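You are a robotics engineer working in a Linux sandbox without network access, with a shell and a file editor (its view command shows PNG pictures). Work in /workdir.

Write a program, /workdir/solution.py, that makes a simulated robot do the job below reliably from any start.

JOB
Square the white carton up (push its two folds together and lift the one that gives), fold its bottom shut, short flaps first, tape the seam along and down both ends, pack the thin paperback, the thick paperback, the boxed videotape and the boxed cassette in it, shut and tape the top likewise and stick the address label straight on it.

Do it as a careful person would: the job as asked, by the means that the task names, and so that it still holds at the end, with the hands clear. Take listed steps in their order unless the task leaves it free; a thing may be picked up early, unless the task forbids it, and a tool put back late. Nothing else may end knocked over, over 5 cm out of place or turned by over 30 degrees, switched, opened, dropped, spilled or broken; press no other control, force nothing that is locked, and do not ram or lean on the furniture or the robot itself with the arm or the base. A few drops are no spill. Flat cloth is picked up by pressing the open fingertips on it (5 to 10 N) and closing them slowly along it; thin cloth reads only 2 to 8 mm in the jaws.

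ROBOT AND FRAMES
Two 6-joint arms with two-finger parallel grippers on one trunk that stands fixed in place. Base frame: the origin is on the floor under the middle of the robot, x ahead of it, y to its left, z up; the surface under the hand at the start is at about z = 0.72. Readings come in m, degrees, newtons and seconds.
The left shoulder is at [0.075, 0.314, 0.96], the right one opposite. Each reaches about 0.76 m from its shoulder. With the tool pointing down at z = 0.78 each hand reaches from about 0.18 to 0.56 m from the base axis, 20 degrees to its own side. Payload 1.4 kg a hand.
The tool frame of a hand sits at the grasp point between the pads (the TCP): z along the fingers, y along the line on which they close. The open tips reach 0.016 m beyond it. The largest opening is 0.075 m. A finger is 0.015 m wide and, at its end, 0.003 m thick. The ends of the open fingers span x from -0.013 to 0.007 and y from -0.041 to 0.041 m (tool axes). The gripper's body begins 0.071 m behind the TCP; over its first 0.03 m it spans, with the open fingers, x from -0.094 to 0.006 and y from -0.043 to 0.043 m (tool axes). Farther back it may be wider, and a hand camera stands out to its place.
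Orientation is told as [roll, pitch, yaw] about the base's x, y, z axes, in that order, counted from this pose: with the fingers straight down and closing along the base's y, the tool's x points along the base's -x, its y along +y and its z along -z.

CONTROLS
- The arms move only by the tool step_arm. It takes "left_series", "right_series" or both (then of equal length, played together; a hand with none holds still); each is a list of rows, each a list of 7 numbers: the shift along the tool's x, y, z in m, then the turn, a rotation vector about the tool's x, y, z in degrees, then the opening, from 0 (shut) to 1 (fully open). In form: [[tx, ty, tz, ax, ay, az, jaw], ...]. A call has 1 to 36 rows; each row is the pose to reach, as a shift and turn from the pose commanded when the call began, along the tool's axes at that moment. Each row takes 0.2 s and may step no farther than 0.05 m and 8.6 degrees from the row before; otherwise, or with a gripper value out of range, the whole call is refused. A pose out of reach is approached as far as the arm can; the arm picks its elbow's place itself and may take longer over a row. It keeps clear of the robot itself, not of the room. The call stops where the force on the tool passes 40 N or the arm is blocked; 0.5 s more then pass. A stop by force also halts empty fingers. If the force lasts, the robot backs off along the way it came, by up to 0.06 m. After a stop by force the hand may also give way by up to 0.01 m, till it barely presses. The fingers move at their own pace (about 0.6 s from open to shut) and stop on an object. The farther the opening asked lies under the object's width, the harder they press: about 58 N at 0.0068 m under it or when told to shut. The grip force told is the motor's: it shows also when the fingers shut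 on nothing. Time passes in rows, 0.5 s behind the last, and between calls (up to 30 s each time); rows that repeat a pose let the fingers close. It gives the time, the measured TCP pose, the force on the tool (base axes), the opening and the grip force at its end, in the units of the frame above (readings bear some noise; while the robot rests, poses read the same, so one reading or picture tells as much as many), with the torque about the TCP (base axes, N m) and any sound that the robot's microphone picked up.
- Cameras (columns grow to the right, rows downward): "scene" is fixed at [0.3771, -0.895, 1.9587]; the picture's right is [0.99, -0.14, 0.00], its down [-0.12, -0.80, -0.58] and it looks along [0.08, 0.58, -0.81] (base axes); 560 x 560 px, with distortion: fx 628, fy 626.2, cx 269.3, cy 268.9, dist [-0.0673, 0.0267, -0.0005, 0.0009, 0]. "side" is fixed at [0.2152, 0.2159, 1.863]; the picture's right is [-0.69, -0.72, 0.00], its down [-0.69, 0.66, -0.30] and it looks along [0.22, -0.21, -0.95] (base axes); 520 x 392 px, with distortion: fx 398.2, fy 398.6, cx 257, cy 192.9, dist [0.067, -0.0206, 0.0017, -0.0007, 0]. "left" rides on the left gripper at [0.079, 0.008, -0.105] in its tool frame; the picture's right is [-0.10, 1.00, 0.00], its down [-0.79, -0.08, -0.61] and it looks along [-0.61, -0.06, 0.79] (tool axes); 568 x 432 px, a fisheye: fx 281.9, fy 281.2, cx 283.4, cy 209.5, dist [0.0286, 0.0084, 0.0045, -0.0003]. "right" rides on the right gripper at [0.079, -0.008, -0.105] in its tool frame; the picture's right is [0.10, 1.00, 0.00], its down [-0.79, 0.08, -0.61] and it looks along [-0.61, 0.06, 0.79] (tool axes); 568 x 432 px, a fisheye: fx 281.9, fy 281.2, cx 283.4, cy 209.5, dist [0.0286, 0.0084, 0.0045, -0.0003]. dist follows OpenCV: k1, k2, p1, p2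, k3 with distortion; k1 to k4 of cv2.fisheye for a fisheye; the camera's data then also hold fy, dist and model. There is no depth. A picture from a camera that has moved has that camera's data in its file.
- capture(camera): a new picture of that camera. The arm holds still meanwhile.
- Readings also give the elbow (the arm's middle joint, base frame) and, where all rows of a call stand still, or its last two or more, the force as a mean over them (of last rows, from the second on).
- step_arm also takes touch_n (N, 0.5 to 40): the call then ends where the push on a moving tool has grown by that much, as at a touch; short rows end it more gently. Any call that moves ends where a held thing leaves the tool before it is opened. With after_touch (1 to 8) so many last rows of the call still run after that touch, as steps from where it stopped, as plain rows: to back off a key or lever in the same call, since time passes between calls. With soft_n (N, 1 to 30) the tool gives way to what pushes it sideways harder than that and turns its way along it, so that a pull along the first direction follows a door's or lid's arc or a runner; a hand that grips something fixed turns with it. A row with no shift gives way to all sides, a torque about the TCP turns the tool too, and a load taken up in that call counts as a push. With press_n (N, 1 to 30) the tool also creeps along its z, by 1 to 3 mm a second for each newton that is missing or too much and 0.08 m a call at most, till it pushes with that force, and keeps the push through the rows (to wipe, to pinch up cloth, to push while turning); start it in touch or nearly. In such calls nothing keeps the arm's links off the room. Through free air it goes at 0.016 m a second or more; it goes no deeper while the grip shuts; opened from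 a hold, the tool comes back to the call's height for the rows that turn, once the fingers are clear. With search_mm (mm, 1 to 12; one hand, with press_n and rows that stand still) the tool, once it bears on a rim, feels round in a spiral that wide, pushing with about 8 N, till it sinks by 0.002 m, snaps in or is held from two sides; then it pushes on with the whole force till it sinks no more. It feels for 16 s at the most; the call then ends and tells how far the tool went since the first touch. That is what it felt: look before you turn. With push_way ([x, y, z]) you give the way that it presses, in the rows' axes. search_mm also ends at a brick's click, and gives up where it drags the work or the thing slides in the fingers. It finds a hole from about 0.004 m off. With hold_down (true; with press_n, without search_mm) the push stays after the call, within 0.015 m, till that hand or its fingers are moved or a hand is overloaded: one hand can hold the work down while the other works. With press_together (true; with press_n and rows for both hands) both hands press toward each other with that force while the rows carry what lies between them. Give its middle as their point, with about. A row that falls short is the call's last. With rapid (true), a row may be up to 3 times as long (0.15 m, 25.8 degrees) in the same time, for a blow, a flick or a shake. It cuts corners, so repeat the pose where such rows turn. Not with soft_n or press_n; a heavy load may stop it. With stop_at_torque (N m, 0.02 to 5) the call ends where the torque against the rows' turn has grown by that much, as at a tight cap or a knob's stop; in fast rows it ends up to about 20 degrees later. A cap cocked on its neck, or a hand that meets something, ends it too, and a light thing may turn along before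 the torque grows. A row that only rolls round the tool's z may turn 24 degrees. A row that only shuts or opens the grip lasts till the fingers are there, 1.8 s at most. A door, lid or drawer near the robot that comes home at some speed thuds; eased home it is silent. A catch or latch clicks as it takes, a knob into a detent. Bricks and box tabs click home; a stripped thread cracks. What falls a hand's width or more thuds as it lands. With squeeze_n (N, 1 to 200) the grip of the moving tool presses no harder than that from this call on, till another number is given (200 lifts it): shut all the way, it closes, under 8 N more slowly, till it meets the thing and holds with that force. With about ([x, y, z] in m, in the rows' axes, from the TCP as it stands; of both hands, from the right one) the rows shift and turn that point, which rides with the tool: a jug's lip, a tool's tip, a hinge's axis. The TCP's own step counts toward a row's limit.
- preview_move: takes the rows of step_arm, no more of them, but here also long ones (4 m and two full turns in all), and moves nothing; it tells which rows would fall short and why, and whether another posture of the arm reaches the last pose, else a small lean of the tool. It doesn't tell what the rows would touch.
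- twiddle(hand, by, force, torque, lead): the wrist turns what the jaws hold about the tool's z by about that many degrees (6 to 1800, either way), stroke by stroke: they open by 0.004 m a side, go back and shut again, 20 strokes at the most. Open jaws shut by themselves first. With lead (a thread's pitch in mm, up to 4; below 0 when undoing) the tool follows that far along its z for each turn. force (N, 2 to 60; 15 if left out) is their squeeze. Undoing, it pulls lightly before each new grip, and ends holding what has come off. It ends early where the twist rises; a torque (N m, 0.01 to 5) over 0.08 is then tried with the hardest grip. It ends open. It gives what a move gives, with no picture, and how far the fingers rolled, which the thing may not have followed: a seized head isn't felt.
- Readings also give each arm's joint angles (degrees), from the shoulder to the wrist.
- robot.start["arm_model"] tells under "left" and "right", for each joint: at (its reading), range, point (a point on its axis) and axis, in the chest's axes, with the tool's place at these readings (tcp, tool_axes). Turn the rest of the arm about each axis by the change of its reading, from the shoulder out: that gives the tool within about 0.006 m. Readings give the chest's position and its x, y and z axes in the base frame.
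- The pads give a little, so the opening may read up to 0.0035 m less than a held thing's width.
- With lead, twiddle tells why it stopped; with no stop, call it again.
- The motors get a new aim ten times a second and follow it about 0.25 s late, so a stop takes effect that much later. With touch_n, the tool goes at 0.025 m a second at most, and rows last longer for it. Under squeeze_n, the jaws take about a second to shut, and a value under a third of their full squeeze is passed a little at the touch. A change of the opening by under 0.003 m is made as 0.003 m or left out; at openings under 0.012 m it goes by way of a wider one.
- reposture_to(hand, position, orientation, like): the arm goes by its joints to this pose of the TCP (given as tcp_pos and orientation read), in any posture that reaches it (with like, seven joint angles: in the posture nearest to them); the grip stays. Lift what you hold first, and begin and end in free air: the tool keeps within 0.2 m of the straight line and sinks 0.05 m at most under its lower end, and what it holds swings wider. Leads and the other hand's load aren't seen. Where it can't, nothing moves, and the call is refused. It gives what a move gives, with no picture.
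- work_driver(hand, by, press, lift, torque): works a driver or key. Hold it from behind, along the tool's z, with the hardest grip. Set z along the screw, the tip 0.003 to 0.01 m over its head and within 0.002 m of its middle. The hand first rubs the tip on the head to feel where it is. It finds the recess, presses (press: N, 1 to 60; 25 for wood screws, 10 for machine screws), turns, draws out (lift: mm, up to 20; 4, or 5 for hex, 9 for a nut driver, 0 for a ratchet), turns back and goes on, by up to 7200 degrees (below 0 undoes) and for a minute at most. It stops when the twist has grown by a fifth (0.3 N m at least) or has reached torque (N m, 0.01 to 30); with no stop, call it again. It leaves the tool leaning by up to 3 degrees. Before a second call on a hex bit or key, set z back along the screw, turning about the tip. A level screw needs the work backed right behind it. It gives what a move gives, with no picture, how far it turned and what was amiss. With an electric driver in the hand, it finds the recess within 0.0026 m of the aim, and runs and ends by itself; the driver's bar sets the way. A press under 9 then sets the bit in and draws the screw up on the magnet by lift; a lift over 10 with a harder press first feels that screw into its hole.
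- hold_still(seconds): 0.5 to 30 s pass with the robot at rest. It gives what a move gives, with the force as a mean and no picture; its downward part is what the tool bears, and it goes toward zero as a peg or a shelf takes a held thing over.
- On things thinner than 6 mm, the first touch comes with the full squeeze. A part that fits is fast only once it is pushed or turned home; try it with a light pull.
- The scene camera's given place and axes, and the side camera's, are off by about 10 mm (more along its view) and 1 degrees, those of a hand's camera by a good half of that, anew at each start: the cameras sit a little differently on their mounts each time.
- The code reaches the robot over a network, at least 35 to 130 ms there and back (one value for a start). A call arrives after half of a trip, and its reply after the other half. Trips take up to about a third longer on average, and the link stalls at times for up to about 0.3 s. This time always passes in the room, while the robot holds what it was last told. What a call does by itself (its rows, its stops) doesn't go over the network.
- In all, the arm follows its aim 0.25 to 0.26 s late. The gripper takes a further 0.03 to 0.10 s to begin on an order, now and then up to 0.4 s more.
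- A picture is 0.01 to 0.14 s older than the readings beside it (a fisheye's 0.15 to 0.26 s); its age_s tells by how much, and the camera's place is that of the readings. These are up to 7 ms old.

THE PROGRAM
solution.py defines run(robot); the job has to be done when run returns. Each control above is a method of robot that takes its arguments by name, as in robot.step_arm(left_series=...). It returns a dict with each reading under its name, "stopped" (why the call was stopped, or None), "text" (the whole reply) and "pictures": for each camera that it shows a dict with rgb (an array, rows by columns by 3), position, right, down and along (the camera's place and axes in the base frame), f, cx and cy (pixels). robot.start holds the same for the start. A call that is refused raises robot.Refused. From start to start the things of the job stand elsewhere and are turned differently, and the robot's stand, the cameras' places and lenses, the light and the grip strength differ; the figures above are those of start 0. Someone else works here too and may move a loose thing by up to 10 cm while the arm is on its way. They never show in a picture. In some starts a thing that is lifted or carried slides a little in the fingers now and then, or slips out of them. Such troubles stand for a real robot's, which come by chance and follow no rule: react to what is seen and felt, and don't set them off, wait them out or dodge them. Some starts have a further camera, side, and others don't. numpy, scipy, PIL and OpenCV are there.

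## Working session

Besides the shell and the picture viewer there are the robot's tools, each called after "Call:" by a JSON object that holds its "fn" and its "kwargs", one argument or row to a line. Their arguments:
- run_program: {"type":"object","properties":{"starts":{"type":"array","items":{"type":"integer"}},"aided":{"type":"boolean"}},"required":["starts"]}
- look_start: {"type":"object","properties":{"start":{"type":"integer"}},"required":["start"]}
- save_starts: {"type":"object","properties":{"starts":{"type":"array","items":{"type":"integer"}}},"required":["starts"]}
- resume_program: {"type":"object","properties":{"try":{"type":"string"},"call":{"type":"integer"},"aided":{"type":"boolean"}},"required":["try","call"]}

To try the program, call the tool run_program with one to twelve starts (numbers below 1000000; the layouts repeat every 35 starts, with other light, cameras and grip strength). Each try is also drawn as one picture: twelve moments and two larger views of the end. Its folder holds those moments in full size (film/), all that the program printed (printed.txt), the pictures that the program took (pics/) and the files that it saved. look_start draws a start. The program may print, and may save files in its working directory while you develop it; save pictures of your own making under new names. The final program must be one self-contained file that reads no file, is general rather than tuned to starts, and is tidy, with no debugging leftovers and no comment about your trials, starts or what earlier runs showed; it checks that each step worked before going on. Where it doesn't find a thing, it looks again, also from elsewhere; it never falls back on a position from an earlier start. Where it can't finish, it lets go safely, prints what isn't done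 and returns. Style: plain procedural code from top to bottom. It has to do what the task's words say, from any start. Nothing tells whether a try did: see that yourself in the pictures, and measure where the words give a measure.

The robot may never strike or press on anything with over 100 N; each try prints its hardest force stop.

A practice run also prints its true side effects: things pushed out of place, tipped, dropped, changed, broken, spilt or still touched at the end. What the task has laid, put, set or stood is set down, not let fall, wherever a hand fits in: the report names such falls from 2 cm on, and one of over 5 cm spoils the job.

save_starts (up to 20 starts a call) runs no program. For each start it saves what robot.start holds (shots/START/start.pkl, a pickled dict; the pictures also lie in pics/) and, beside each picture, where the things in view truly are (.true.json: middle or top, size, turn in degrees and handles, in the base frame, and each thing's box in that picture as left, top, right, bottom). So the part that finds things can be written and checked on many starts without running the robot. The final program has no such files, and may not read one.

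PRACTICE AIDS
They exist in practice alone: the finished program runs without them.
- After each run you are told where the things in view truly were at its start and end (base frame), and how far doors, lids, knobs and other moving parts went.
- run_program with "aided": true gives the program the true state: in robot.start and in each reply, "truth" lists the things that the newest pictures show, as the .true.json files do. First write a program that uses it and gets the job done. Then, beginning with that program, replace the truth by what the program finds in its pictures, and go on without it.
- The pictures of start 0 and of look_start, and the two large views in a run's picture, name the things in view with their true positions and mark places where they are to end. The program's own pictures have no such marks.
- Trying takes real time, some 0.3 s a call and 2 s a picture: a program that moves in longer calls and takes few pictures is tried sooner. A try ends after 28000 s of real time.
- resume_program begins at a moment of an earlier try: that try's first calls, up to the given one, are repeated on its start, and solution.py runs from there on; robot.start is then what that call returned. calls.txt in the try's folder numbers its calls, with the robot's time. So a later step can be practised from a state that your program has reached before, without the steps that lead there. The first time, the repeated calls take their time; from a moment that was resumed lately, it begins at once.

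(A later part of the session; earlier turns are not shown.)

```bash
cd /workdir && cat src/fold.py src/gun.py src/tape.py
```

```text
# ---------------------------------------------------------------- folding an end shut

def rim_at(d=0.0, m=0.0, z=0.0):
    """A point told from the middle of the carton's upper rim, along and across the seam."""
    c = S["carton"]
    return c["at"] + c["R"] @ vec(d, m, HIGH / 2 + z)


def on_flap(k, angle, up_by, off=0.0, clear=0.0):
    hinge, along, up, out = flap(S["carton"], k, angle)
    return hinge + up_by * up + (off if k in (0, 3) else -off) * along + (CARD + clear) * out


def pinch(k, angle, lean, off, up_by, jaw):
    """The way point at which the fingers straddle a flap, leaning in its plane toward the robot."""
    _, along, up, out = flap(S["carton"], k, angle)
    along = along if k in (0, 3) else -along
    return on_flap(k, angle, up_by, off, -CARD / 2), axes(-cosd(lean) * up - sind(lean) * along, x=cosd(lean) * along - sind(lean) * up), jaw


def tilted(yaw, along, across):
    """Tool axes that lean along and across the seam."""
    R = S["carton"]["R"]
    return axes(-R @ vec(math.tan(math.radians(along)), math.tan(math.radians(across)), 1), x=R @ rot(EZ, yaw) @ EX)


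def short_pinch(k, angle, up_by=0.068, jaw=0.0):
    return pinch(k, angle, 32, -0.002, up_by, jaw)


def long_pinch(k, angle, jaw=0.0, off=0.096):
    return pinch(k, angle, 69 if k == 3 else 62, off, 0.06, jaw)


def take_flap(h, k, ways, squeeze):
    """Pinches a flap; ways gives the way points before it and round it for the flap's angle."""
    for _ in range(3):
        before, there = ways(S["carton"]["flaps"][0, k])
        go(**{h: [before, there]}, step=0.02, rest=1)
        go(**{h: (None, None, 0)}, rest=2, squeeze_n=squeeze)
        log("   flap", k, S[h]["width"])
        if 0.001 < S[h]["width"] < 0.012:
            return S["carton"]["flaps"][0, k]
        go(**{h: [there] * 3 + [before]})
        watch(*HANDS)
    raise Trouble("a flap is not gripped")


def crease_short(k):
    """The right hand bends a short flap in till it stays aslant, and keeps hold of it."""
    def ways(angle):
        return short_pinch(k, angle, 0.125, 0.6), short_pinch(k, angle, jaw=0.6)
    approach(right=ways(S["carton"]["flaps"][0, k])[0])
    angle = take_flap("right", k, ways, 40)
    go(right=[short_pinch(k, a) for a in (10, 20, 30, 40) if a > angle] + [short_pinch(k, 50)], rest=10)
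    go(right=[short_pinch(k, a) for a in (37, 24)], rest=1)
    S["carton"]["flaps"][0, k] = 24


def crease_near_flap():
    bring(WORK)
    crease_short(0)
    go(right=[short_pinch(0, 24, jaw=0.3), short_pinch(0, 24, jaw=0.6), short_pinch(0, 24, 0.125, 0.6)])


def fold_short_flaps(depth):
    """Ends with the right hand's open fingertips holding both short flaps down by this depth."""
    crease_short(2)
    watch("left"); check("creased 2")

    def push(angle, force, clear=0.0):
        way = finger(on_flap(0, angle, np.interp(angle, (30, 60, 100), (0.06, 0.056, 0.048)), 0, clear),
                     tilted(0, np.interp(angle, (30, 95), (42, 55)), 0), 0)
        return leaning("left", way, -force * flap(S["carton"], 0, angle)[3])

    def bear(force):
        return leaning("left", finger(on_flap(0, 106, 0.044), tilted(0, 74, 0), 0), -force * EZ, rim_at(0.105))
    travel("left", push(20, 0, 0.025))
    go(left=[push(*step) for step in ((25, 0), (40, 2), (55, 3.5), (70, 4.5), (85, 5.5), (100, 6))] + [bear(6), moved(bear(13), -0.004 * EZ)], step=0.012)
    watch(flaps=(100, 0, 24, 0)); check("bear", ["left"])

    def press(angle, lean, force, off=0.0, jaw=0.6):
        R, out = short_pinch(2, lean)[1], flap(S["carton"], 2, angle)[3]
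        return leaning("right", finger(on_flap(2, angle, 0.056, off, 0.0023), R, jaw, np.sign(R[:, 1] @ flap(S["carton"], 2, lean)[3])), -force * out)
    go(right=[press(26, 24, 0, 0, jaw) for jaw in (0.2, 0.4, 0.6)] + [press(*step) for step in (
        (40, 24, 2), (55, 20, 3.5), (70, 14, 5, 0.005), (85, 7, 5, 0.01), (100, 0, 5, 0.012), (120, 0, 5, 0.012))], step=0.012, rest=15)
    watch(flaps=(100, 0, 110, 0)); check("pressed", ["right"])
    go(right=[plug(-0.006, 0.6, -0.035), plug(-0.006, 0.8, -0.018), plug(-0.006, 1, -0.003)], step=0.008)
    watch(); check("slid", ["right"])
    settle(right=plug(-0.006))
    go(right=moved(S["right"]["aim"] + (1,), (0.006 - depth) * EZ))
    go(left=[moved(bear(0), 0.02 * EZ), finger(rim_at(0.1, 0, 0.04), tilted(0, 55, 0), 0), finger(rim_at(0.16, 0, 0.05), tilted(0, 55, 0), 0)])
    watch(); check("plugged", ["right"])


def plug(z, jaw=1.0, d=0.0, m=0.018):
    return finger(rim_at(d, m, z), tilted(90, 0, 22), jaw)


def crease_long(k):
    """Bends a long flap over the short ones till it stays aslant; under the first one, the right hand draws out."""
    def ways(angle):
        return long_pinch(k, angle, 0.5, 0.165), long_pinch(k, angle, 0.5)
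    if k == 1:
        approach(left=ways(S["carton"]["flaps"][0, k])[0])
    angle = take_flap("left", k, ways, 200)
    go(left=[long_pinch(k, a) for a in (10, 20, 30, 40) if a > angle] + [long_pinch(k, 54)])
    if k == 3:
        go(right=[plug(0), plug(0.03, 0.5, 0, 0.024), plug(0.1, 0, 0, 0.048)])
        aside("right")
    go(left=[long_pinch(k, a) for a in (62, 70, 76)])
    note(S["robot"].hold_still(seconds=15))
    go(left=[long_pinch(k, a) for a in (66, 55, 44)] + [long_pinch(k, 44, 0.4)] * 2 + [long_pinch(k, 44, 0.4, 0.17)])
    S["carton"]["flaps"][0] = 88, 40 * (k == 1), 88, 40
    put_carton(S["carton"])


def fold_three_flaps(depth):
    bring(WORK, 0.035, 7); check("creased 0")
    fold_short_flaps(depth)
    crease_long(3)


def crease_last_flap():
    bring(WORK, 0.035, 7); check("creased 3")
    crease_long(1)


def hold_shut():
    bring(WORK, 0.03, 5); check("creased 1")
    approach(left=on_both(44, 0 * EZ, 0.055, 0.15))
    go(left=[on_both(44, 0 * EZ, 0.055), on_both(44, 0 * EZ, 0.015)])
    go(left=[on_both(angle, -force * EZ) for angle, force in ((44, 0), (55, 4), (66, 9), (78, 14), (90, 18))], step=0.012)
    watch("right", flaps=(90, 88, 90, 88)); check("held", ["left"])


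def on_both(angle, force, above=0.0, d=0.05):
    """The left hand with a fingertip on each long flap."""
    jaw = min(1.0, (0.0768 - 0.053 * sind(angle)) / 0.04)
    return leaning("left", finger(rim_at(d, 0, 0.053 * cosd(angle) + 0.003 + above), tilted(0, 60, 0), jaw), force)


# ---------------------------------------------------------------- handling the tape gun

ROLL, ROLLER = vec(0.13, 0.027, 0.0235), vec(0.234, -0.033, 0.002)
GUN_BALLS = np.vstack([line((-0.05, 0, 0), (0.05, 0, 0), 6, 0.014), line((0.16, -0.02, 0), (0.228, -0.022, 0), 4, 0.025)]
                      + [[0.129 + 0.025 * cosd(a), 0.027 + 0.025 * sind(a), 0, 0.029] for a in range(0, 360, 45)])


def gun_grip(x, slope, side):
    """A hand's pose in the gun's frame; side is -1 where the hand's camera is over the tape roll."""
    return vec(x, 0, -0.004), axes((cosd(slope), 0, -sind(slope)), y=side * EY)


PLAIN_GRIP, TAPING_GRIP = gun_grip(0.018, 90, 1), gun_grip(0.04, 88, -1)


def over_gun(spot, grip, lift=0.0, jaw=0.0):
    R = rot(EZ, spot[1])
    return spot[0] + R @ grip[0] + (HANDLE - TABLE + lift) * EZ, R @ grip[1], jaw


def gun_balls(spot, lift=0.0):
    return np.c_[GUN_BALLS[:, :3] @ rot(EZ, spot[1]).T + spot[0] + (HANDLE - TABLE + lift) * EZ, GUN_BALLS[:, 3]]


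def parking():
    """A place on the board where the gun lies turned so far that the hand can also take it the other way round."""
    board, things = S["board"], obstacles("table", "gun", "board")

    def spot(x):
        return beside(board, x[0], x[1]), board[1] + x[2]

    def merit(x):
        rests = vec((0.1, 0.02), (0.15, 0.02)) @ rot(EZ, x[2])[:2, :2].T + x[:2]
        ways = [over_gun(spot(x), grip, lift, 0.6) for grip in (PLAIN_GRIP, TAPING_GRIP) for lift in (0, 0.06)]
        return min(gap(gun_balls(spot(x)), things), ease("right", ways, "table", "gun", "board"), (vec(0.165, 0.13) - np.abs(rests)).min(),
                   0.02 if x[2] > 0 else 0.015)
    starts = [(x, y, yaw) for x, y in ((-0.19, -0.03), (-0.19, 0.0), (-0.17, 0.02)) for yaw in (35, 50, 65, 80)]
    starts += [(x, y, yaw) for x, y in ((0, 0.1), (0.04, 0.1), (-0.04, 0.12)) for yaw in (-50, -65, -80)]
    x, room = search(merit, starts, (0.015, 0.015, 6), 200)
    log("   parking", x, room)
    return spot(x)


def hold_gun(at, R):
    """Notes the hand's pose in the frame of the gun that it holds."""
    S["grip"] = at, R
    S["right"].update(load=[np.c_[(GUN_BALLS[:, :3] - at) @ R, GUN_BALLS[:, 3]]], weight=(4.5, (vec(0.11, 0.01, 0) - at) @ R))


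def see_gun():
    """Notes how far the gun has slid and tipped in the fingers, by the edges of its tape roll in the hand's camera."""
    cam, hand, (at, R) = look("right"), S["right"], S["grip"]
    cam["hidden"][:] = 0
    warm = np.clip(cv2.GaussianBlur(paint(cam, "warm"), (0, 0), 1.5), 0, 0.7)
    rings = ROLL + vec(0.0392, 0.0368, 0.0548, 0.0572)[:, None, None] * np.array([(cosd(a), sind(a), 0) for a in range(100, 261, 4)])

    def merit(x):
        values, seen = sample(cam, warm, project(cam, hand["p"] + (rings - at - (x[0], x[1], 0)) @ rot(EY, x[2]) @ R @ hand["R"].T))
        return ((values[::2] - values[1::2]) * (seen[::2] & seen[1::2])).mean()
    x, contrast = search(merit, [(x / 1000, 0, pitch) for x in range(-24, 9, 2) for pitch in range(-24, 7, 2)], (0.001, 0.001, 0.7), 200)
    log("   see gun", np.round(x * (1000, 1000, 1), 1), contrast, hand["width"])
    if contrast > 0.2:
        hold_gun(at + x[0] * EX, rot(EY, x[2]) @ R)


def take_gun(grip):
    """Grips the gun's handle, and notes how the gun lies in the hand."""
    for _ in range(4):
        spot = S["gun"]
        travel("right", over_gun(spot, grip, 0.1, 1.0), rest=1)
        put("gun", spot_of("gun", pictures("right"), spot[0], 0.12, spot[1], 40, ["right"]))
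        if np.linalg.norm(S["gun"][0] - spot[0]) > 0.02 or abs(wrapped(S["gun"][1] - spot[1])) > 8:
            continue
        spot = S["gun"]
        for lift in (0.04, 0.0):
            reach_to("right", over_gun(spot, grip, lift, 0.75))
        go(right=(None, None, 0), rest=2, squeeze_n=200)
        hand, R = S["right"], rot(EZ, spot[1])
        if 0.016 < hand["width"] < 0.028:
            x, _, z = (hand["p"] - spot[0] - (HANDLE - TABLE) * EZ) @ R
            hold_gun(vec(x, 0, z), axes((hand["R"][:, 2] @ R) * vec(1, 0, 1), y=grip[1][:, 1]))
            S.setdefault("gun's place", spot)
            del S["room"]["gun"]
            tg("taken")
            return
        go(right=[(None, None, 0.6)] * 2 + [over_gun(spot, grip, 0.1, 0.6)])
    raise Trouble("the tape gun is not gripped")


def lay_gun(spot):
    go(right=[over_gun(spot, S["grip"], 0.01), over_gun(spot, S["grip"], -0.002)], step=0.012, rest=1)
    S["right"].update(load=[], weight=None)
    go(right=[over_gun(spot, S["grip"], 0, jaw) for jaw in (0, 0, 0.4, 0.6, 0.6)] + [over_gun(spot, S["grip"], 0.1, 0.6)])
    put("gun", spot)


def shift_gun(to):
    """Carries the gun from where it lies to another place on the board."""
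    take_gun(PLAIN_GRIP)
    at, yaw = S["gun"]
    spots = [(at + t * (to[0] - at), yaw + t * wrapped(to[1] - yaw)) for t in np.linspace(0, 1, 7)]
    lift = max((0.025, 0.09), key=lambda z: min(ease("right", [over_gun(spot, S["grip"], z) for spot in spots[1:-1]], "table", "board"), 0.008))
    go(right=[over_gun(spot, S["grip"], lift) for spot in spots], step=0.02)
    snap("right"); tg("carried %g" % lift)
    lay_gun(to)


def fetch_gun():
    if "parking" not in S:
        S["parking"] = parking()
        shift_gun(S["parking"])
    take_gun(TAPING_GRIP)
    go(right=over_gun(S["gun"], S["grip"], 0.1), step=0.02, rest=1)
    see_gun(); tg("lifted")


# ---------------------------------------------------------------- taping

ON_WALL, ON_TOP = LONG / 2 + CARD + 0.012, CARD + 0.012


def gun_way(d, z, slant):
    """The way point that puts the roller's middle at a point by the rim; the handle leans by slant along the seam."""
    seam, _, up = S["carton"]["R"].T
    x, y = -up * cosd(slant) - seam * sind(slant), -seam * cosd(slant) + up * sind(slant)
    R = np.column_stack([x, y, np.cross(x, y)])
    return rim_at(d, 0, z) + R @ (S["grip"][0] - ROLLER), R @ S["grip"][1], 0.0


def roller_now():
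    hand, c = S["right"], S["carton"]
    return (hand["p"] + hand["R"] @ S["grip"][1].T @ (ROLLER - S["grip"][0]) - rim_at()) @ c["R"]


def roll(*steps, left=None, step=0.008):
    """Leads the roller through steps (d, z, slant, push along the seam, push upward), and tells what was heard.
    What the roller then lacks, other than toward the card that it presses on, is added to later steps."""
    R, ways = S["carton"]["R"], []
    for d, z, slant, along, up in steps:
        ways.append(leaning("right", moved(gun_way(d, z, slant), R @ S["trim"]), R @ vec(along, 0, up), rim_at(d, 0, z)))
    reply = go(right=ways, left=left, step=step, turn=6, rest=1)
    if reply["stopped"]:
        raise Trouble("the tape gun was stopped: " + reply["stopped"])
    lack = (vec(d, 0, z) - roller_now()) * (along == 0, 1, up == 0)
    S["trim"] = np.clip(S["trim"] + np.clip(0.7 * lack, -0.008, 0.008), -0.02, 0.02)
    if along == up == 0:
        see_gun()
    report(steps[-1])
    return reply["text"].partition("heard:")[2]


def side_hold(x, force, above=0.0):
    """The left hand bearing on the far long flap, clear of the gun's track."""
    R = axes(S["carton"]["R"] @ rot(EZ, x[1]) @ vec(sind(x[2]), 0, -cosd(x[2])), x=-EZ) @ rot(EZ, x[3])
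    return leaning("left", finger(rim_at(x[0], -0.062, CARD + above), R, 0), force)


def best_side_hold():
    track = ((0.02, ON_TOP, 5), (0.11, ON_TOP, 25), (0.14, 0.02, 45), (0.14, 0, 62), (ON_WALL, -0.055, 62), (ON_WALL, -0.055, 30))
    gun = np.vstack([arm_balls("right", *gun_way(*point))[::2] for point in track])

    def merit(x):
        ways = [side_hold(x, 0 * EZ), side_hold(x, -14 * EZ)]
        room = min(between(arm_balls("left", *way)[::2], gun) for way in ways)
        return min(room, ease("left", ways, "carton"), 0.04) - np.abs(x - (0.04, 145, 60, -60)) @ (0.1, 2e-5, 1e-4, 2e-5)
    x, room = search(merit, [(0.06, 145, 60, -60)], (0.02, 12, 6, 15), 60)
    log("   side hold", x, room)
    return x


def tape_seam():
    """Lays one strip up the far end, along the seam and down the near end."""
    seam, S["trim"] = S["carton"]["R"][:, 0], np.zeros(3)
    hold = lambda push: on_both(90, -18 * EZ - push * seam)
    travel("right", gun_way(-0.175, -0.045, -64))
    see_gun()
    roll((-0.145, -0.055, -64, 0, 0))
    roll((-ON_WALL, -0.055, -64, 0, 0), (-ON_WALL, -0.055, -64, 4, 0), left=[hold(0), hold(3)])
    roll((-ON_WALL, -0.025, -64, 4, 0))
    roll((-ON_WALL, 0.003, -62, 3.5, 0))
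    roll((-0.135, 0.008, -60, 0, 0), (-0.13, 0.03, -40, 0, 0), (-0.102, 0.033, 0, 0, 0), left=hold(0), step=0.015)
    for d in (-0.1, -0.092, -0.084):
        roll((d, 0.033, 0, 0, 0), (d, ON_TOP, 0, 0, 0), (d, ON_TOP, 0, 0, -4))
        if roller_now()[0] > -0.112:
            break
        roll((-0.125, 0.035, 0, 0, 0))
    for d in (-0.07, -0.03, 0.015):
        roll((d, ON_TOP, 3, 0, -4))
    x = best_side_hold()
    go(left=[on_both(90, 0 * EZ, 0.01, 0.085), on_both(90, 0 * EZ, 0.035, 0.13)])
    travel("left", side_hold(x, 0 * EZ, 0.035))
    go(left=[side_hold(x, 0 * EZ, 0.004), side_hold(x, -14 * EZ)], step=0.012, rest=1)
    watch(); check("hold", ["left"]); mark("hold")
    for d, slant in ((0.06, 12), (0.11, 20)):
        roll((d, ON_TOP, slant, 0, -4))
    roll((0.112, 0.028, 24, 0, 0), (0.138, 0.022, 48, 0, 0), (0.14, -0.014, 64, 0, 0), step=0.015)
    roll((ON_WALL, -0.014, 64, 0, 0), (ON_WALL, -0.014, 64, -4, 0), left=[side_hold(x, -14 * EZ), side_hold(x, -14 * EZ + 2.5 * seam)])
    for z in (-0.035, -0.055):
        roll((ON_WALL, z, 64, -4, 0))
    roll((ON_WALL, -0.055, 48, -3, 0), (ON_WALL, -0.055, 28, -3, 0))
    roll((0.15, -0.05, 30, 0, 0), (0.145, 0.04, 20, 0, 0), (-0.04, 0.08, 0, 0, 0), left=side_hold(x, -14 * EZ), step=0.02)
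    go(left=[side_hold(x, 0 * EZ, 0.01), side_hold(x, 0 * EZ, 0.06)])
    travel("right", over_gun(S["parking"], S["grip"], 0.07))
    see_gun()
    lay_gun(S["parking"])
    locate(); check("off")
```

```bash
cd /workdir && cat src/carton.py src/things.py src/turn.py
```

```text
# ---------------------------------------------------------------- the carton

LONG, WIDE, HIGH, FLAP, CARD = 0.22, 0.15, 0.126, 0.075, 0.0035


def carton(at, R, shear=90.0, flaps=None):
    """A carton's state. R's columns run along the seam, across it and out of the end that is worked on.
    Walls and flaps 0 and 2 are the short ones; flaps[0] are at that end; a flap is shut at 90 degrees."""
    return dict(at=np.array(at, float), R=R, shear=shear, flaps=np.zeros((2, 4)) if flaps is None else np.array(flaps, float))


def lying(centre, yaw, shear):
    d = rot(EZ, yaw) @ EX
    return carton(vec(*centre[:2], TABLE + CARD + WIDE / 2 * sind(shear)), np.column_stack([d, EZ, np.cross(d, EZ)]), shear)


def wall(c, k):
    """The middle of a wall's inner face, and the directions along it and out of it."""
    d, m, u = c["R"].T
    slant = cosd(c["shear"]) * d + sind(c["shear"]) * m
    middle, along = ((LONG / 2 * d, slant), (WIDE / 2 * slant, -d), (-LONG / 2 * d, -slant), (-WIDE / 2 * slant, d))[k]
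    return c["at"] + middle, along, np.cross(along, u)


def flap(c, k, angle, end=0):
    """The middle of a flap's hinge, and the directions along the hinge, up the flap and out of its outer face."""
    middle, along, out = wall(c, k)
    u = c["R"][:, 2] * (1, -1)[end]
    hinge = middle + u * (HIGH / 2 - (CARD, 0)[k % 2])
    return hinge, along, cosd(angle) * u - sind(angle) * out, cosd(angle) * out + sind(angle) * u


def panels(c):
    """The four walls and the eight flaps as boxes."""
    boxes = []
    for k in range(4):
        middle, along, out = wall(c, k)
        boxes.append(box(middle + out * CARD / 2, ((WIDE, LONG)[k % 2], HIGH, CARD), np.column_stack([along, c["R"][:, 2], out])))
    for end, k in np.ndindex(2, 4):
        hinge, along, up, out = flap(c, k, c["flaps"][end, k], end)
        boxes.append(box(hinge + up * FLAP / 2 + out * CARD / 2, ((WIDE - 0.006, LONG)[k % 2], FLAP, CARD), np.column_stack([along, up, out])))
    return boxes


def rims(c):
    """Points round both faces of all panels."""
    t = np.linspace(-1, 1, 9)[:-1] + 0.125
    ring = np.r_[np.c_[t, -np.ones(8)], np.c_[np.ones(8), t], np.c_[-t, np.ones(8)], np.c_[-np.ones(8), -t]]
    ring = np.array([np.c_[ring, np.full(32, side)] for side in (-1, 1)])
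    return np.concatenate([centre + (ring * half) @ R.T for centre, half, R in panels(c)])


def card_paint(cam):
    """How much the pixels of a picture look like white card, lit or in shade."""
    if "card" not in cam:
        colour = np.log(cam["rgb"].astype(np.float32) + 8) - S[cam["name"]].get("cast", 0)
        r, g, b = np.float32(colour).transpose(2, 0, 1)
        tint = np.maximum(np.maximum(g, b) - r, r - b)
        cam["card"] = np.clip((0.42 - tint) / 0.34, 0, 1) * np.clip((np.minimum(r, b) - 3.9) / 1.2, 0, 1)
    return cam["card"]


def outline(cam, c):
    """Which rim points lie on the carton's outline in a picture, and the outline's outward normals there."""
    px = project(cam, rims(c)).reshape(-1, 4, 8, 2)
    along = np.gradient(px, axis=2)
    corners = px[:, :, :1] - along[:, :, :1] / 2
    mask = np.zeros(np.array(cam["hidden"].shape) * 2, np.uint8)
    for face in np.concatenate([corners, px], 2).reshape(len(px), -1, 2):
        cv2.fillPoly(mask, [np.int32(face * 32 + 8)], 1, shift=4)
    mask = cv2.morphologyEx(mask, cv2.MORPH_CLOSE, np.ones((9, 9), np.uint8))
    px, along = px.reshape(-1, 2), along.reshape(-1, 2)
    normal = along[:, ::-1] * vec(1, -1) / (np.linalg.norm(along, axis=1, keepdims=True) + 1e-9)
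    probes = px[:, None] + normal[:, None] * vec(-5, -0.9, 0.9, 5)[:, None]
    inside = cv2.remap(mask, *np.float32(probes * 2 + 0.5).transpose(2, 0, 1), cv2.INTER_NEAREST) > 0
    side = 1 * (inside[:, 1] & ~inside[:, 2:].any(1)) - 1 * (inside[:, 2] & ~inside[:, :2].any(1))
    which = np.flatnonzero((side != 0) & sample(cam, cam["hidden"], probes)[1].all(1))
    return which, normal[which] * side[which, None]


def varied(c, x):
    return carton(c["at"] + x[:3], turned(x[3:6]) @ c["R"], c["shear"] + x[6], c["flaps"] + x[7:].reshape(2, 4))


def fit_carton(cams, c, shift=0.02, turn=6.0, shear=3.0, flaps=(6.0, 2.0), tilt=0.3, rise=0.001, reaches=(24, 16, 10, 6, 4, 3)):
    """Moves a guess of the carton till its outline lies on the edges in the pictures; "seen" is the part that does."""
    prior = np.r_[shift, shift, rise, tilt, tilt, turn, shear, (np.zeros((4, 2)) + flaps).T.ravel()]
    x, seen = np.zeros(15), 0.0
    for reach in reaches:
        now, found, offsets = varied(c, x), [], np.arange(-reach - 2, reach + 3)
        points = rims(now).reshape(-1, 3)
        for cam in cams:
            which, normal = outline(cam, now)
            if len(which):
                px = project(cam, points[which])
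                values, clear = sample(cam, card_paint(cam), px[:, None] + normal[:, None] * offsets[:, None])
                drop = (values[:, :-2] - values[:, 2:]) * (clear[:, :-2] & clear[:, 2:])
                best = 1 + (drop * np.exp(-0.7 * (offsets[1:-1] / reach) ** 2))[:, 1:-1].argmax(1)
                before, peak, after = (drop[np.arange(len(px)), best + i] for i in (-1, 0, 1))
                offset = offsets[best + 1] + np.clip((after - before) / (4 * peak - 2 * before - 2 * after + 1e-6), -1, 1)
                found.append((cam, which, normal, (px * normal).sum(1) + offset, peak > 0.12))
        if not found:
            break

        def errors(x):
            points = rims(varied(c, x)).reshape(-1, 3)
            return np.concatenate([np.where(edge, (project(cam, points[which]) * normal).sum(1) - there, 99)
                                   for cam, which, normal, there, edge in found])
        x = robust_step(errors, x, prior, 0.4 * reach)
        seen = float(np.mean(np.abs(errors(x)) < 1.5))
    return dict(varied(c, x), seen=seen)


def search_carton(cams, c):
    """The best fit of the carton from the places, up to a hand's length away, at which its rims lie most on white card."""
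    points, steps = 0.94 * (rims(c)[:, ::5].reshape(-1, 3) - c["at"]), np.arange(-14, 15) / 100
    shifts = (steps[:, None, None] * EX + steps[:, None] * EY).reshape(-1, 3)
    guesses = []
    for turn in range(-45, 46, 6):
        table = c["at"] + shifts[:, None] + points @ rot(EZ, turn).T
        samples = [sample(cam, np.minimum(card_paint(cam), 0.5), project(cam, table)) for cam in cams]
        white = sum(np.where(seen, values, 0.4).mean(1) for values, seen in samples)
        guesses.append((white.max(), dict(c, at=c["at"] + shifts[white.argmax()], R=rot(EZ, turn) @ c["R"])))
    fits = [fit_carton(cams, guess) for _, guess in sorted(guesses, key=lambda g: -g[0])[:3]]
    return max(fits, key=lambda fit: fit["seen"])


# ---------------------------------------------------------------- the things on the table

BOARD = [(0.728, "warm", 1.0, oblong(0, 0, 0.34, 0.27)), (0.728, "warm", -1.0, oblong(0, 0, 0.326, 0.256))]
RACK = [spine(name, item["slot"]) for name, item in ITEMS.items()]
HANDLE = 0.757


def standing(spot, parts):
    """Boxes (x, y, length, width, top) that stand on the table round a spot (place, turn)."""
    R = rot(EZ, spot[1])
    return [box(spot[0] + R @ vec(x, y, (top - TABLE) / 2), (length, width, top - TABLE), R) for x, y, length, width, top in parts]


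def put(name, spot):
    """Notes where a thing stands, and the room that it takes."""
    S[name] = spot[:2]
    if name in ITEMS:
        length, width, height = ITEMS[name]["size"]
        parts = [(0, 0, length, width, RACK_FLOOR + height)]
    else:
        parts = {"gun": [(0, 0, 0.124, 0.025, 0.77), (0.06, 0, 0.025, 0.07, 0.786), (0.129, 0.027, 0.106, 0.06, 0.786),
                         (0.129, 0.027, 0.06, 0.106, 0.786), (0.205, -0.018, 0.085, 0.06, 0.786)],
                 "label": [(0.026, 0, 0.12, 0.118, 0.803)], "board": [(0, 0, 0.34, 0.27, 0.728)],
                 "rack": [(0, 0, 0.205, 0.2, 0.75)]}[name]
    S["room"][name] = standing(spot, parts)
    if name == "label":
        S["room"][name].append(box(spot[0] + 0.082 * EZ, (0.114, 0.076, 0.004), rot(EZ, spot[1])))


def beside(spot, x, y, z=0.0):
    return spot[0] + rot(EZ, spot[1]) @ vec(x, y, z)


def put_carton(c):
    S["carton"], S["room"]["carton"] = c, panels(c)


def table_limits(cams):
    """Notes the table's near edge, and walls off what stands behind the bare table."""
    xs, ys = np.arange(0.15, 0.95, 0.01), np.arange(-0.4, 0.41, 0.05)
    points = xs[:, None, None] * EX + ys[:, None] * EY + TABLE * EZ
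    votes = np.zeros(points.shape[:2], np.float32)
    for cam in cams:
        if cam["name"] in HANDS:
            red, seen = sample(cam, cv2.blur(paint(cam, "red"), (3, 3)), project(cam, points))
            votes += seen & (red - S[cam["name"]]["cast"] @ vec(1, -1, 0) < -0.13)
    covered = np.abs((points - S["carton"]["at"]) @ S["carton"]["R"])
    bare = (votes >= 2) | ((covered[..., 0] < 0.19) & (covered[..., 2] < 0.14))
    bare = bare & np.roll(bare, 1, 0)
    far = np.where(bare.any(0), xs[::-1][bare[::-1].argmax(0)], 0.6)
    S["room"]["far"] = [box((x + 0.105, y, TABLE + 0.17), (0.2, 0.05, 0.34)) for x, y in zip(far, ys) if x < 0.85]
    S["edge"] = float(np.median(xs[(votes >= 2).argmax(0)][np.abs(ys) < 0.26]))


def colour_casts(cams):
    """Takes each camera's idea of white from the flat carton."""
    c = S["carton"]
    points = c["at"] + np.stack(np.meshgrid(np.linspace(-0.15, 0.15, 8), [0.005], np.linspace(-0.1, 0.1, 8)), -1)[0] @ c["R"].T
    for name in {cam["name"] for cam in cams}:
        samples = [sample(cam, cam["rgb"], project(cam, points)) for cam in cams if cam["name"] == name]
        colours = np.log(np.vstack([values[seen] for values, seen in samples] + [[(200, 200, 200)]]) + 8.0)
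        S[name]["cast"] = np.clip(np.median(colours - colours.mean(1, keepdims=True), 0), -0.12, 0.12)


def viewpoint(h, target, sideways=0, least=0.3):
    """A way point from which a hand's camera sees a target clear of the fingers."""
    azimuth = heading(target - S[h]["shoulder"]) + sideways
    best = (-1, None)
    for far in least + np.arange(0, 0.21, 0.04):
        for tilt in range(-20, 46, 5):
            R = rot(EZ, azimuth) @ rot(EY, -tilt) @ DOWN
            way = (target - R @ (far * unit((-0.35, 0, 0.94)) + S[h]["mount"][0]), R, 1.0)
            merit = min(ease(h, [way]), 0.03) - 0.01 * far - 1e-5 * tilt
            best = max(best, (merit, way), key=lambda b: b[0])
    return best[1]


def view(h, target, sideways=0, least=0.3):
    travel(h, viewpoint(h, target, sideways, least), rest=1)
    return look(h)


def aside(*hands):
    """Takes hands to their own sides, from where their cameras see the middle of the table."""
    for h in hands:
        side = (1, -1)[h == "right"]
        travel(h, (vec(0.3, side * 0.2, 1.0), rot(EZ, -40 * side) @ rot(EY, -30) @ DOWN, S[h]["jaw"]))


def pictures(*hands):
    """New pictures of the fixed cameras and of these hands' cameras."""
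    return [look(name) for name in S["fixed"] + list(hands)]


SHAPES = {"flat carton": (FLAT, 0.07), "gun": (GUN, 0.045), "label": (LABEL, 0.15), "board": (BOARD, 0.045), "rack": (RACK, 0.11)}


def spot_of(name, cams, centre, reach, yaw=0, turn=180, hands=HANDS):
    """Where a thing is; if it doesn't stand out in the pictures, the hands look for it from other sides."""
    shapes, enough = SHAPES[name]
    for h, sideways in [(h, sideways) for sideways in (0, 30, -30) for h in hands] + [(None, 0)]:
        at, found, contrast = find(cams, shapes, centre, reach, yaw, turn)
        log("   find", name, at[:2].round(3), round(found, 1), round(contrast, 2))
        if contrast > enough:
            return at, wrapped(found)
        if h:
            cams, reach = cams + [view(h, vec(*centre[:2], TABLE), sideways)], max(reach, 0.15)
    raise Trouble(f"the {name} is not found")


def has_moved(name, spot, cams):
    """Whether a thing stands out much better somewhere else than where it was."""
    here = contrast_at(cams, SHAPES[name][0], spot[0], 0.008, spot[1] + vec(-3, 0, 3), 0.004)[2]
    return contrast_at(cams, SHAPES[name][0], spot[0], 0.12, spot[1] + np.arange(-30, 31, 3), 0.004)[2] > 1.25 * here


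def put_rack(spot):
    put("rack", spot)
    for name in S.setdefault("racked", list(ITEMS)):
        put(name, (beside(spot, 0, ITEMS[name]["slot"]), spot[1]))


def find_things():
    for _ in range(2):
        cams = survey()
        if calibrate(cams):
            break
    put_carton(lying(*spot_of("flat carton", cams, (0.5, 0.05), 0.3), 2))
    colour_casts(cams)
    table_limits(cams)
    put("board", spot_of("board", cams, (0.47, -0.36), 0.2, 0, 45, ["right"]))
    put("gun", spot_of("gun", cams, S["board"][0], 0.2, hands=["right"]))
    put("label", spot_of("label", cams, S["board"][0], 0.2, S["board"][1], 90, ["right"]))
    put_rack(spot_of("rack", cams, (0.5, 0.35), 0.28, hands=["left"]))


# ---------------------------------------------------------------- turning the carton between both hands

def end_grip(h, x, c, clear=0.0, force=0.0):
    """A hand's shut fingertips at the middle of an end wall; x tells how it is toed in, pitched and rolled."""
    side = (1, -1)[h == "right"]
    d, m, u = c["R"].T
    R = axes(-side * sind(x[0]) * d - cosd(x[0]) * (cosd(x[1]) * u + sind(x[1]) * m), x=d) @ rot(EZ, x[2] - 90)
    return leaning(h, finger(c["at"] + side * (LONG / 2 + CARD + 0.002 + clear) * d - 0.008 * u, R, 0), -side * force * d)


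def tipped(c, goal, tip, s, lift=0.0):
    """The standing carton, part of its way to (x, y, azimuth), where it is tipped toward the robot by an angle."""
    R = rot(EZ, (goal[2] - heading(c["R"][:, 0])) * min(1, 1.6 * s)) @ rot(c["R"][:, 0], tip * s) @ c["R"]
    at = c["at"] + (goal - c["at"]) * s * (2 - s)
    at[2] = TABLE + lift - R[2] @ vec(0, -WIDE / 2 - CARD, TABLE - c["at"][2])
    return carton(at, R, c["shear"], c["flaps"])


def best_carry(c, goal, tip, pitch, lift):
    """A place near the goal for the carton, and the two hands' grips on the way there."""
    wish, things = vec(*goal, 36, pitch, 0, 36, pitch, 0), obstacles("table", "carton")

    def merit(x):
        path = [tipped(c, x[:3], tip, s, lift) for s in (0.3, 0.6, 1)]
        least = min(0.02, min(gap(carton_balls(now), things) for now in path), x[0] - 0.1 - S["edge"], (min(x[3], x[6]) - 22) / 250)
        for h, grip in zip(HANDS, (x[3:6], x[6:])):
            ways = [end_grip(h, grip, now) for now in path] + [end_grip(h, grip, now, 0.02) for now in (c, path[-1])]
            least = min(least, ease(h, ways, "carton"))
        return least - np.abs(x - wish) @ (0.06, 0.06, 2e-4, 1e-4, 5e-5, 3e-4, 1e-4, 5e-5, 3e-4)
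    x, room = search(merit, [wish], (0.012, 0.015, 4, 4, 6, 4, 4, 6, 4), 120)
    log("   carry", np.round(x, 3), room)
    return x[:3], dict(left=x[3:6], right=x[6:])


def carry(goal, tip, pitch, lift):
    """Takes the standing carton between both hands, turns it, tips it by an angle and sets it down."""
    c = S["carton"]
    goal, grips = best_carry(c, goal, tip, pitch, lift)
    end = tipped(c, goal, tip, 1)

    def both(*steps):
        return {h: [end_grip(h, grips[h], *step) for step in steps] for h in HANDS}
    approach(**{h: ways[0] for h, ways in both((c, 0.025)).items()})
    go(**both((c, 0.004), (c,), (c, 0, 7)), step=0.007, rest=1)
    check("squeezed", HANDS)
    go(**both(*[(tipped(c, goal, tip, s, lift), 0, 7) for s in np.linspace(0, 1, 9)], (tipped(c, goal, tip, 1, -0.003), 0, 7)), step=0.015, turn=5)
    go(**both((end,), (end, 0.02)), step=0.012)
    put_carton(carton(end["at"], end["R"] * vec(-1, 1, -1), 90, c["flaps"][::-1]) if tip else end)
    locate(*[c][:tip])
    check("carried")


def bring(wish, near=0.025, turn=4):
    """Finds the standing carton, and carries it to a place unless it is there."""
    locate()
    for k in range(3):
        goal = work_spot(S["carton"], wish)
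        if not apart(S["carton"], goal, near + 0.01 * k, turn + 3 * k):
            return
        carry((*goal["at"][:2], heading(goal["R"][:, 0])), 0, 40, 0.003)


def lay_down():
    bring(WORK, 0.04, 10)
    carry((0.45, 0, 90), 90, 76, 0.014)
    if S["carton"]["R"][2, 2] > 0.5:
        raise Again("the carton is not turned over")
```

```bash
cd /workdir && cat src/pack.py src/label.py
```

```text
# ---------------------------------------------------------------- taking items from the rack

def item_balls(name):
    """Points round both faces of an item, from its middle."""
    ring = np.array([(x, y, z) for x in (-1, -0.5, 0, 0.5, 1) for y in (-1, 1) for z in (-1, -0.33, 0.33, 1) if 1 in (abs(x), abs(z))])
    return ring * ITEMS[name]["size"] / 2


def item_grip(name, lean, from_end=0.03, depth=None):
    """The left hand's pose in an item's frame: on its spine, leaning toward its far end."""
    length, _, height = ITEMS[name]["size"]
    R = axes((-sind(lean), 0, -cosd(lean)), x=EX)
    return vec(from_end - length / 2, 0, height / 2 - (depth or ITEMS[name]["depth"])) - R @ FINGER_END, R


def holding(pose, grip, jaw=0.0):
    return pose[0] + pose[1] @ grip[0], pose[1] @ grip[1], jaw


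def held_pose(grip):
    R = S["left"]["R"] @ grip[1].T
    return S["left"]["p"] - R @ grip[0], R


def raised(pose, lift):
    return pose[0] + lift * EZ, pose[1]


def in_rack(name, rack, side=0):
    item = ITEMS[name]
    return beside(rack, 0, item["slot"], RACK_FLOOR - TABLE + item["size"][2] / 2), rot(EZ, rack[1] + side)


def best_grip(name, racks, grips):
    """The side and the grip that suit an item at these places of the rack, and the degrees of room that they leave the joints."""
    def room(side, grip):
        return min(solve("left", *holding(raised(in_rack(name, rack, side), z), grip)[:2])[1] for rack in racks for z in (0, 0.03))
    return max(((side, grip, min(10.0, float(room(side, grip)))) for grip in grips for side in (0, 180)), key=lambda choice: choice[2])


def packing_grip(name, rack):
    return best_grip(name, [rack], [item_grip(name, lean) for lean in (33, 36, 40)])


def see_rack():
    """Finds the rack anew by the items that are still in it."""
    SHAPES["rack"] = [spine(name, ITEMS[name]["slot"]) for name in S["racked"]], 0.04 * len(S["racked"])
    for _ in range(3):
        old = S["rack"]
        middle = np.mean([in_rack(name, old)[0] for name in S["racked"]], 0)
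        cams = [view("left", middle + 0.03 * EZ, 0, 0.28)] + pictures()
        put_rack(spot_of("rack", cams, old[0], 0.12, old[1], 45, ["left"]))
        if np.linalg.norm(S["rack"][0] - old[0]) < 0.04:
            break


def grip_item(name, side, grip, wary=True):
    """Grips an item in the rack, and gives the hand's pose in its frame; None if the item isn't there."""
    thick, hand, rack, pose = ITEMS[name]["size"][1], S["left"], S["rack"], in_rack(name, S["rack"], side)
    jaw = (thick + 0.02) / 0.075
    travel("left", holding((pose[0] + pose[1] @ vec(0.02, 0, 0.07), pose[1]), grip, jaw), rest=1)
    cams = pictures("left")
    at, yaw, contrast = find(cams, SHAPES["rack"][0], rack[0], 0.12, rack[1], 30)
    log("   hover", name, np.round(1000 * (at - rack[0]) @ pose[1]), yaw - rack[1], contrast)
    if wary and (np.linalg.norm(at - rack[0]) > 0.012 or abs(yaw - rack[1]) > 7):
        return None
    S.setdefault("spines", {})[name] = lettering(cams[-1], name, pose)[0]
    go(left=[holding(raised(pose, z), grip, jaw) for z in (0.04, 0.005)], step=0.015, rest=1)
    settle(times=5, left=holding(pose, grip, jaw))
    go(left=(None, None, 0), rest=2, squeeze_n=200)
    log("   gripped", name, hand["width"], np.round(1000 * (pose[1].T @ (hand["p"] - pose[0]) - grip[0])), np.round(rotvec(pose[1].T @ hand["R"] @ grip[1].T)))
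    if abs(hand["width"] - thick + 0.001) < 0.003:
        return (hand["p"] - pose[0]) @ pose[1] * vec(1, 0, 1), axes(hand["R"][:, 2] @ pose[1] * vec(1, 0, 1), x=EX)
    go(left=[(None, None, jaw)] * 2 + [holding(raised(pose, 0.07), grip, jaw)])
    return None


def place_for_rack(names, home):
    """The place nearest to its own at which the rack offers these items to the left hand."""
    things = obstacles("table", "rack", *ITEMS)
    for size, turn, pull in sorted((abs(pull) / 0.05 + (turn / 20) ** 2, turn, pull) for turn in range(-20, 21, 5) for pull in np.arange(-12, 13) / 100):
        spot = beside(home, 0, pull), home[1] + turn
        corners = np.array([(*beside(spot, x, y, 0.02), 0) for x in (-0.1, 0, 0.1) for y in (-0.1, 0, 0.1)])
        if all(packing_grip(name, spot)[2] > (7 if size else 3) for name in names) and (size == 0 or gap(corners, things) > 0.01):
            return spot
    return home


def move_rack(to, wary):
    """Drags the rack by the videotape."""
    name, start = "boxed videotape", S["rack"]
    side, grip, _ = best_grip(name, [start, to], [item_grip(name, lean, 0.095, 0.033) for lean in (15, 25, 5, 35, -5)])
    grip = grip_item(name, side, grip, wary)
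    if grip:
        first, last = held_pose(grip), in_rack(name, to, side)
        across = last[1][:, 1] * ((last[0] - first[0]) @ last[1][:, 1])
        force, twist, n = 5 * across / max(np.linalg.norm(across), 0.01), 0.0, 2 + int(np.linalg.norm(across) / 0.015)
        for k in range(1, n + 4):
            at, R = blend(first, last, min(1.0, k / n))
            go(left=leaning("left", holding((at + 0.005 * EZ, rot(EZ, twist) @ R), grip), force, at - 0.04 * EZ), step=0.008, turn=3, rest=1)
            now = held_pose(grip)
            lack, lag = (at - now[0]) @ R[:, 1], rotvec(R @ now[1].T)[2]
            force, twist = R[:, 1] * np.clip(force @ R[:, 1] + 200 * lack, -16, 16), np.clip(twist + 0.7 * lag, -14, 14)
            log("   drag", np.round(1000 * (at - now[0]) @ R), np.round(rotvec(R @ now[1].T) @ R), np.round(force, 1), twist, S["left"]["width"])
            if k >= n and abs(lack) < 0.004 and abs(lag) < 3:
                break
        pose = vec(*now[0][:2], first[0][2]), rot(EZ, heading(now[1][:, 0]))
        go(left=[holding(pose, grip, jaw) for jaw in (0, 0, 0.62, 0.62, 0.62)] + [holding(raised(pose, 0.07), grip, 0.62)], step=0.015)
        put_rack(to)
        S["rack moved"] = True
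    see_rack()
    ti("moved"); log(S["rack"], to)


def offer(names):
    """Brings the rack to where these items can be taken, as near to its own place as can be."""
    see_rack()
    for k in range(4):
        if not S.get("rack moved"):
            S["rack's place"] = S["rack"]
        to = place_for_rack(names, S["rack's place"])
        near = np.linalg.norm(to[0] - S["rack"][0]) < 0.025 and abs(wrapped(to[1] - S["rack"][1])) < 12
        if near and all(packing_grip(name, S["rack"])[2] > 3 for name in names):
            return
        move_rack(to, k == 0)


def in_hand(name, grip):
    """The grip as the hand's camera shows it."""
    cam, (at, R), tip = look("left"), held_pose(grip), finger_now("left")
    cam["hidden"][:] = 0
    same = recognise(cam, name, [(at, R)], 2)[1]
    poses = [(tip + R @ (rot(EY, pitch) @ ((at - tip) @ R) + z * EZ), R @ rot(EY, pitch)) for pitch in range(-10, 25, 2) for z in np.arange(-6, 3) / 500]
    pose, likeness = recognise(cam, name, poses, 6)
    log("   in hand", same, likeness, np.round(1000 * (pose[0] - at) @ R), np.round(rotvec(R.T @ pose[1])))
    return grip


# ---------------------------------------------------------------- packing

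OVER_FLAPS = HIGH + FLAP + 0.014


def in_carton(name, d, m, lift, pitch=0.0, tilt=0.0):
    """An item's pose with its lowest corner that far over the carton's floor."""
    R = rot(EX, tilt) @ rot(EY, pitch)
    return rim_at(d, m, CARD - HIGH + lift + np.abs(R[2]) @ ITEMS[name]["size"] / 2), S["carton"]["R"] @ R


def lead(grip, poses, step=0.015):
    """Leads the held item through poses; what it then lacks is added to later poses."""
    shift, turn = S["trim"]
    reply = go(left=[holding((at + shift, turned(turn) @ R), grip) for at, R in poses], step=step, turn=5, rest=1)
    at, R = held_pose(grip)
    S["trim"] = np.clip(shift + 0.7 * (poses[-1][0] - at), -0.015, 0.015), np.clip(turn + 0.7 * rotvec(poses[-1][1] @ R.T), -5, 5)
    Rc = S["carton"]["R"]
    log("   L", S["robot"].n, "want", np.round(1000 * (poses[-1][0] - rim_at(0, 0, CARD - HIGH)) @ Rc), "err", np.round(1000 * (at - poses[-1][0]) @ Rc), np.round(rotvec(R @ poses[-1][1].T) @ Rc, 1), "F", np.round(S["left"]["force"] @ Rc), "w", S["left"]["width"])
    return reply


def take_item(name):
    """Lifts an item out of the rack, and gives the hand's pose in its frame."""
    hand = S["left"]
    for k in range(4):
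        grip = grip_item(name, *packing_grip(name, S["rack"])[:2], k == 0)
        if grip:
            break
        see_rack()
    else:
        raise Trouble(f"the {name} is not gripped")
    points, pose = (item_balls(name) - grip[0]) @ grip[1], held_pose(grip)
    hand.update(load=[np.c_[points, np.zeros(len(points))]], weight=(ITEMS[name]["weight"], -grip[0] @ grip[1]))
    del S["room"][name]
    S["racked"].remove(name)
    back = unit((hand["shoulder"] - pose[0]) * vec(1, 1, 0)) @ pose[1][:, 0] * pose[1][:, 0]
    go(left=[holding(raised(pose, 0.04), grip), holding((pose[0] + 0.15 * EZ + 0.05 * back, pose[1]), grip)], step=0.02, rest=1)
    return in_hand(name, grip)


def pack(name):
    """Stands an item in the carton beside the others, and shoves them up to the far wall with it."""
    (length, thick, _), (first, last, low, end, tilt) = ITEMS[name]["size"], ITEMS[name]["lane"]
    bring(WORK, 0.04, 9)
    grip = take_item(name)
    camera = (grip[0] + grip[1] @ WRIST[-1, :3])[0] + WRIST[-1, 3]
    d, pitch = (length / 2 - camera) / 2, 47 - heading(-grip[1][::-2, 2])

    def at(m, *lifts):
        return [in_carton(name, np.interp(z, (0.09, OVER_FLAPS), (d, d / 2)), m, z, np.interp(z, (0.06, OVER_FLAPS), (0, pitch)), tilt) for z in lifts]
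    for _ in range(3):
        travel("left", holding(at(first, OVER_FLAPS)[0], grip), rest=1)
        if watch("right"):
            break
    check("over"); in_hand(name, grip); ti("over", [name], 1); log("      held", np.round(1000 * (held_pose(grip)[0] - rim_at(0, 0, CARD - HIGH)) @ S["carton"]["R"]), round(rotvec(S["carton"]["R"].T @ held_pose(grip)[1])[1])); mark("over")
    S["trim"] = np.zeros(3), np.zeros(3)
    for lifts in ([OVER_FLAPS], (0.16, 0.12), (0.09, 0.06), [low]):
        lead(grip, at(first, *lifts))
    lead(grip, at(last, low, max(end, 0.006)), 0.006)
    lead(grip, at(last, end), 0.006)
    S["left"].update(load=[], weight=None)
    (p, R), jaw = S["left"]["aim"], (thick + 0.01) / 0.075
    go(left=[(p, R, 0)] + [(p, R, jaw)] * 3)
    go(left=[holding(pose, grip, jaw) for pose in at(last, 0.03, 0.06)], step=0.015, rest=1)
    cam = look("left"); ti("off", [n for n in ITEMS if n not in S["racked"]], 1)
    middle, R = in_carton(name, d, last, 0)
    pose, likeness = recognise(cam, name, [(middle, R @ rot(EZ, turn)) for turn in np.arange(-8, 8.1, 2)], 25)
    log("      inside", np.round(1000 * (pose[0] - rim_at()) @ R), round(heading((R.T @ pose[1])[:, 0])), likeness)
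    go(left=[holding(pose, grip, jaw) for pose in at(last / 2, 0.11, 0.16)])


def pack_next():
    name = S["racked"][0]
    if len(S["racked"]) % 2 == 0:
        offer(S["racked"][:2])
    pack(name)


# ---------------------------------------------------------------- the label

LABEL_TOP, LANE = 0.803, 0.02


def label_pinch(at, way, x, jaw=0.0):
    """The right hand pinching the label's end at a point while the label runs a level way; x is its slope and its skew."""
    return finger(at, axes(cosd(x[0]) * way - sind(x[0]) * EZ, y=EZ) @ rot(EY, x[1]), jaw)


def take_label():
    """Peels the label off the feeder."""
    old = S["label"]
    put("label", spot_of("label", pictures() + [view("right", old[0] + 0.083 * EZ)], old[0], 0.12, old[1], 40, ["right"]))
    spot, way = S["label"], rot(EZ, S["label"][1]) @ EX
    log("   label", spot); tl()

    def pinch_at(x, back, up, jaw=0.0):
        return label_pinch(beside(spot, -0.043 - back, 0, LABEL_TOP - TABLE + 0.004 + up), way, x, jaw)

    def merit(x):
        ways = [pinch_at(x, 0.035, 0.01, 0.5), pinch_at(x, 0, 0, 0.5), pinch_at(x, 0, 0.09)]
        return min(ease("right", ways, "label"), 0.022) - np.abs(x - (28, 0)) @ (4e-4, 3e-4)
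    x, room = search(merit, [(28, 0)], (6, 10), 40)
    log("   pinch", x, room)
    travel("right", pinch_at(x, 0.035, 0.01, 0.5), rest=1)
    reach_to("right", pinch_at(x, 0.025, 0.005, 0.5))
    reach_to("right", pinch_at(x, 0, 0, 0.5))
    go(right=(None, None, 0), rest=2, squeeze_n=200)
    del S["room"]["label"][1]
    go(right=[pinch_at(x, 0, 0.07), pinch_at(x, 0, 0.13)], step=0.01); snap("right"); snap(); tl()
    return x[1]


def rub(d, m, force=0.0, above=0.0, jaw=0.0):
    """The left hand's fingertips on the carton's top."""
    return leaning("left", finger(rim_at(d, m, CARD + above), tilted(0, 35, 0), jaw), -force * EZ)


def stick_label():
    bring(FACING, 0.04, 10)
    skew = take_label()
    mark("peeled")

    def held(d, z, jaw=0.0):
        return label_pinch(rim_at(d, LANE, CARD + z), S["carton"]["R"][:, 0], (30, skew), jaw)
    for _ in range(3):
        travel("right", held(-0.025, 0.11), rest=1)
        if watch("left"):
            break
    for d, z in ((-0.025, 0.085), (-0.025, 0.05), (-0.035, 0.025), (-0.044, 0.006)):
        reach_to("right", held(d, z), 1)
    snap("left"); snap(); tl(1)
    travel("left", rub(0.03, LANE, 0, 0.03))
    go(left=[rub(0.03, LANE), rub(0.03, LANE, 5)], step=0.01, rest=2)
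    go(right=[held(-0.044, 0.011, 0.17)] * 3 + [held(-0.08, 0.014, 0.17)], step=0.008)
    aside("right")
    go(left=[rub(0.03, LANE), rub(0.03, LANE, 0, 0.025)])
    for jaw in (0, 0.65):
        go(left=[rub(-0.06, LANE, 0, 0.025, jaw)], rest=1)
        go(left=[rub(-0.06, LANE, 0, 0, jaw), rub(-0.06, LANE, 6, 0, jaw), rub(0.065, LANE, 6, 0, jaw), rub(0.065, LANE, 0, 0.025, jaw)], step=0.01)
    locate(); check("labelled"); tl(1)
```

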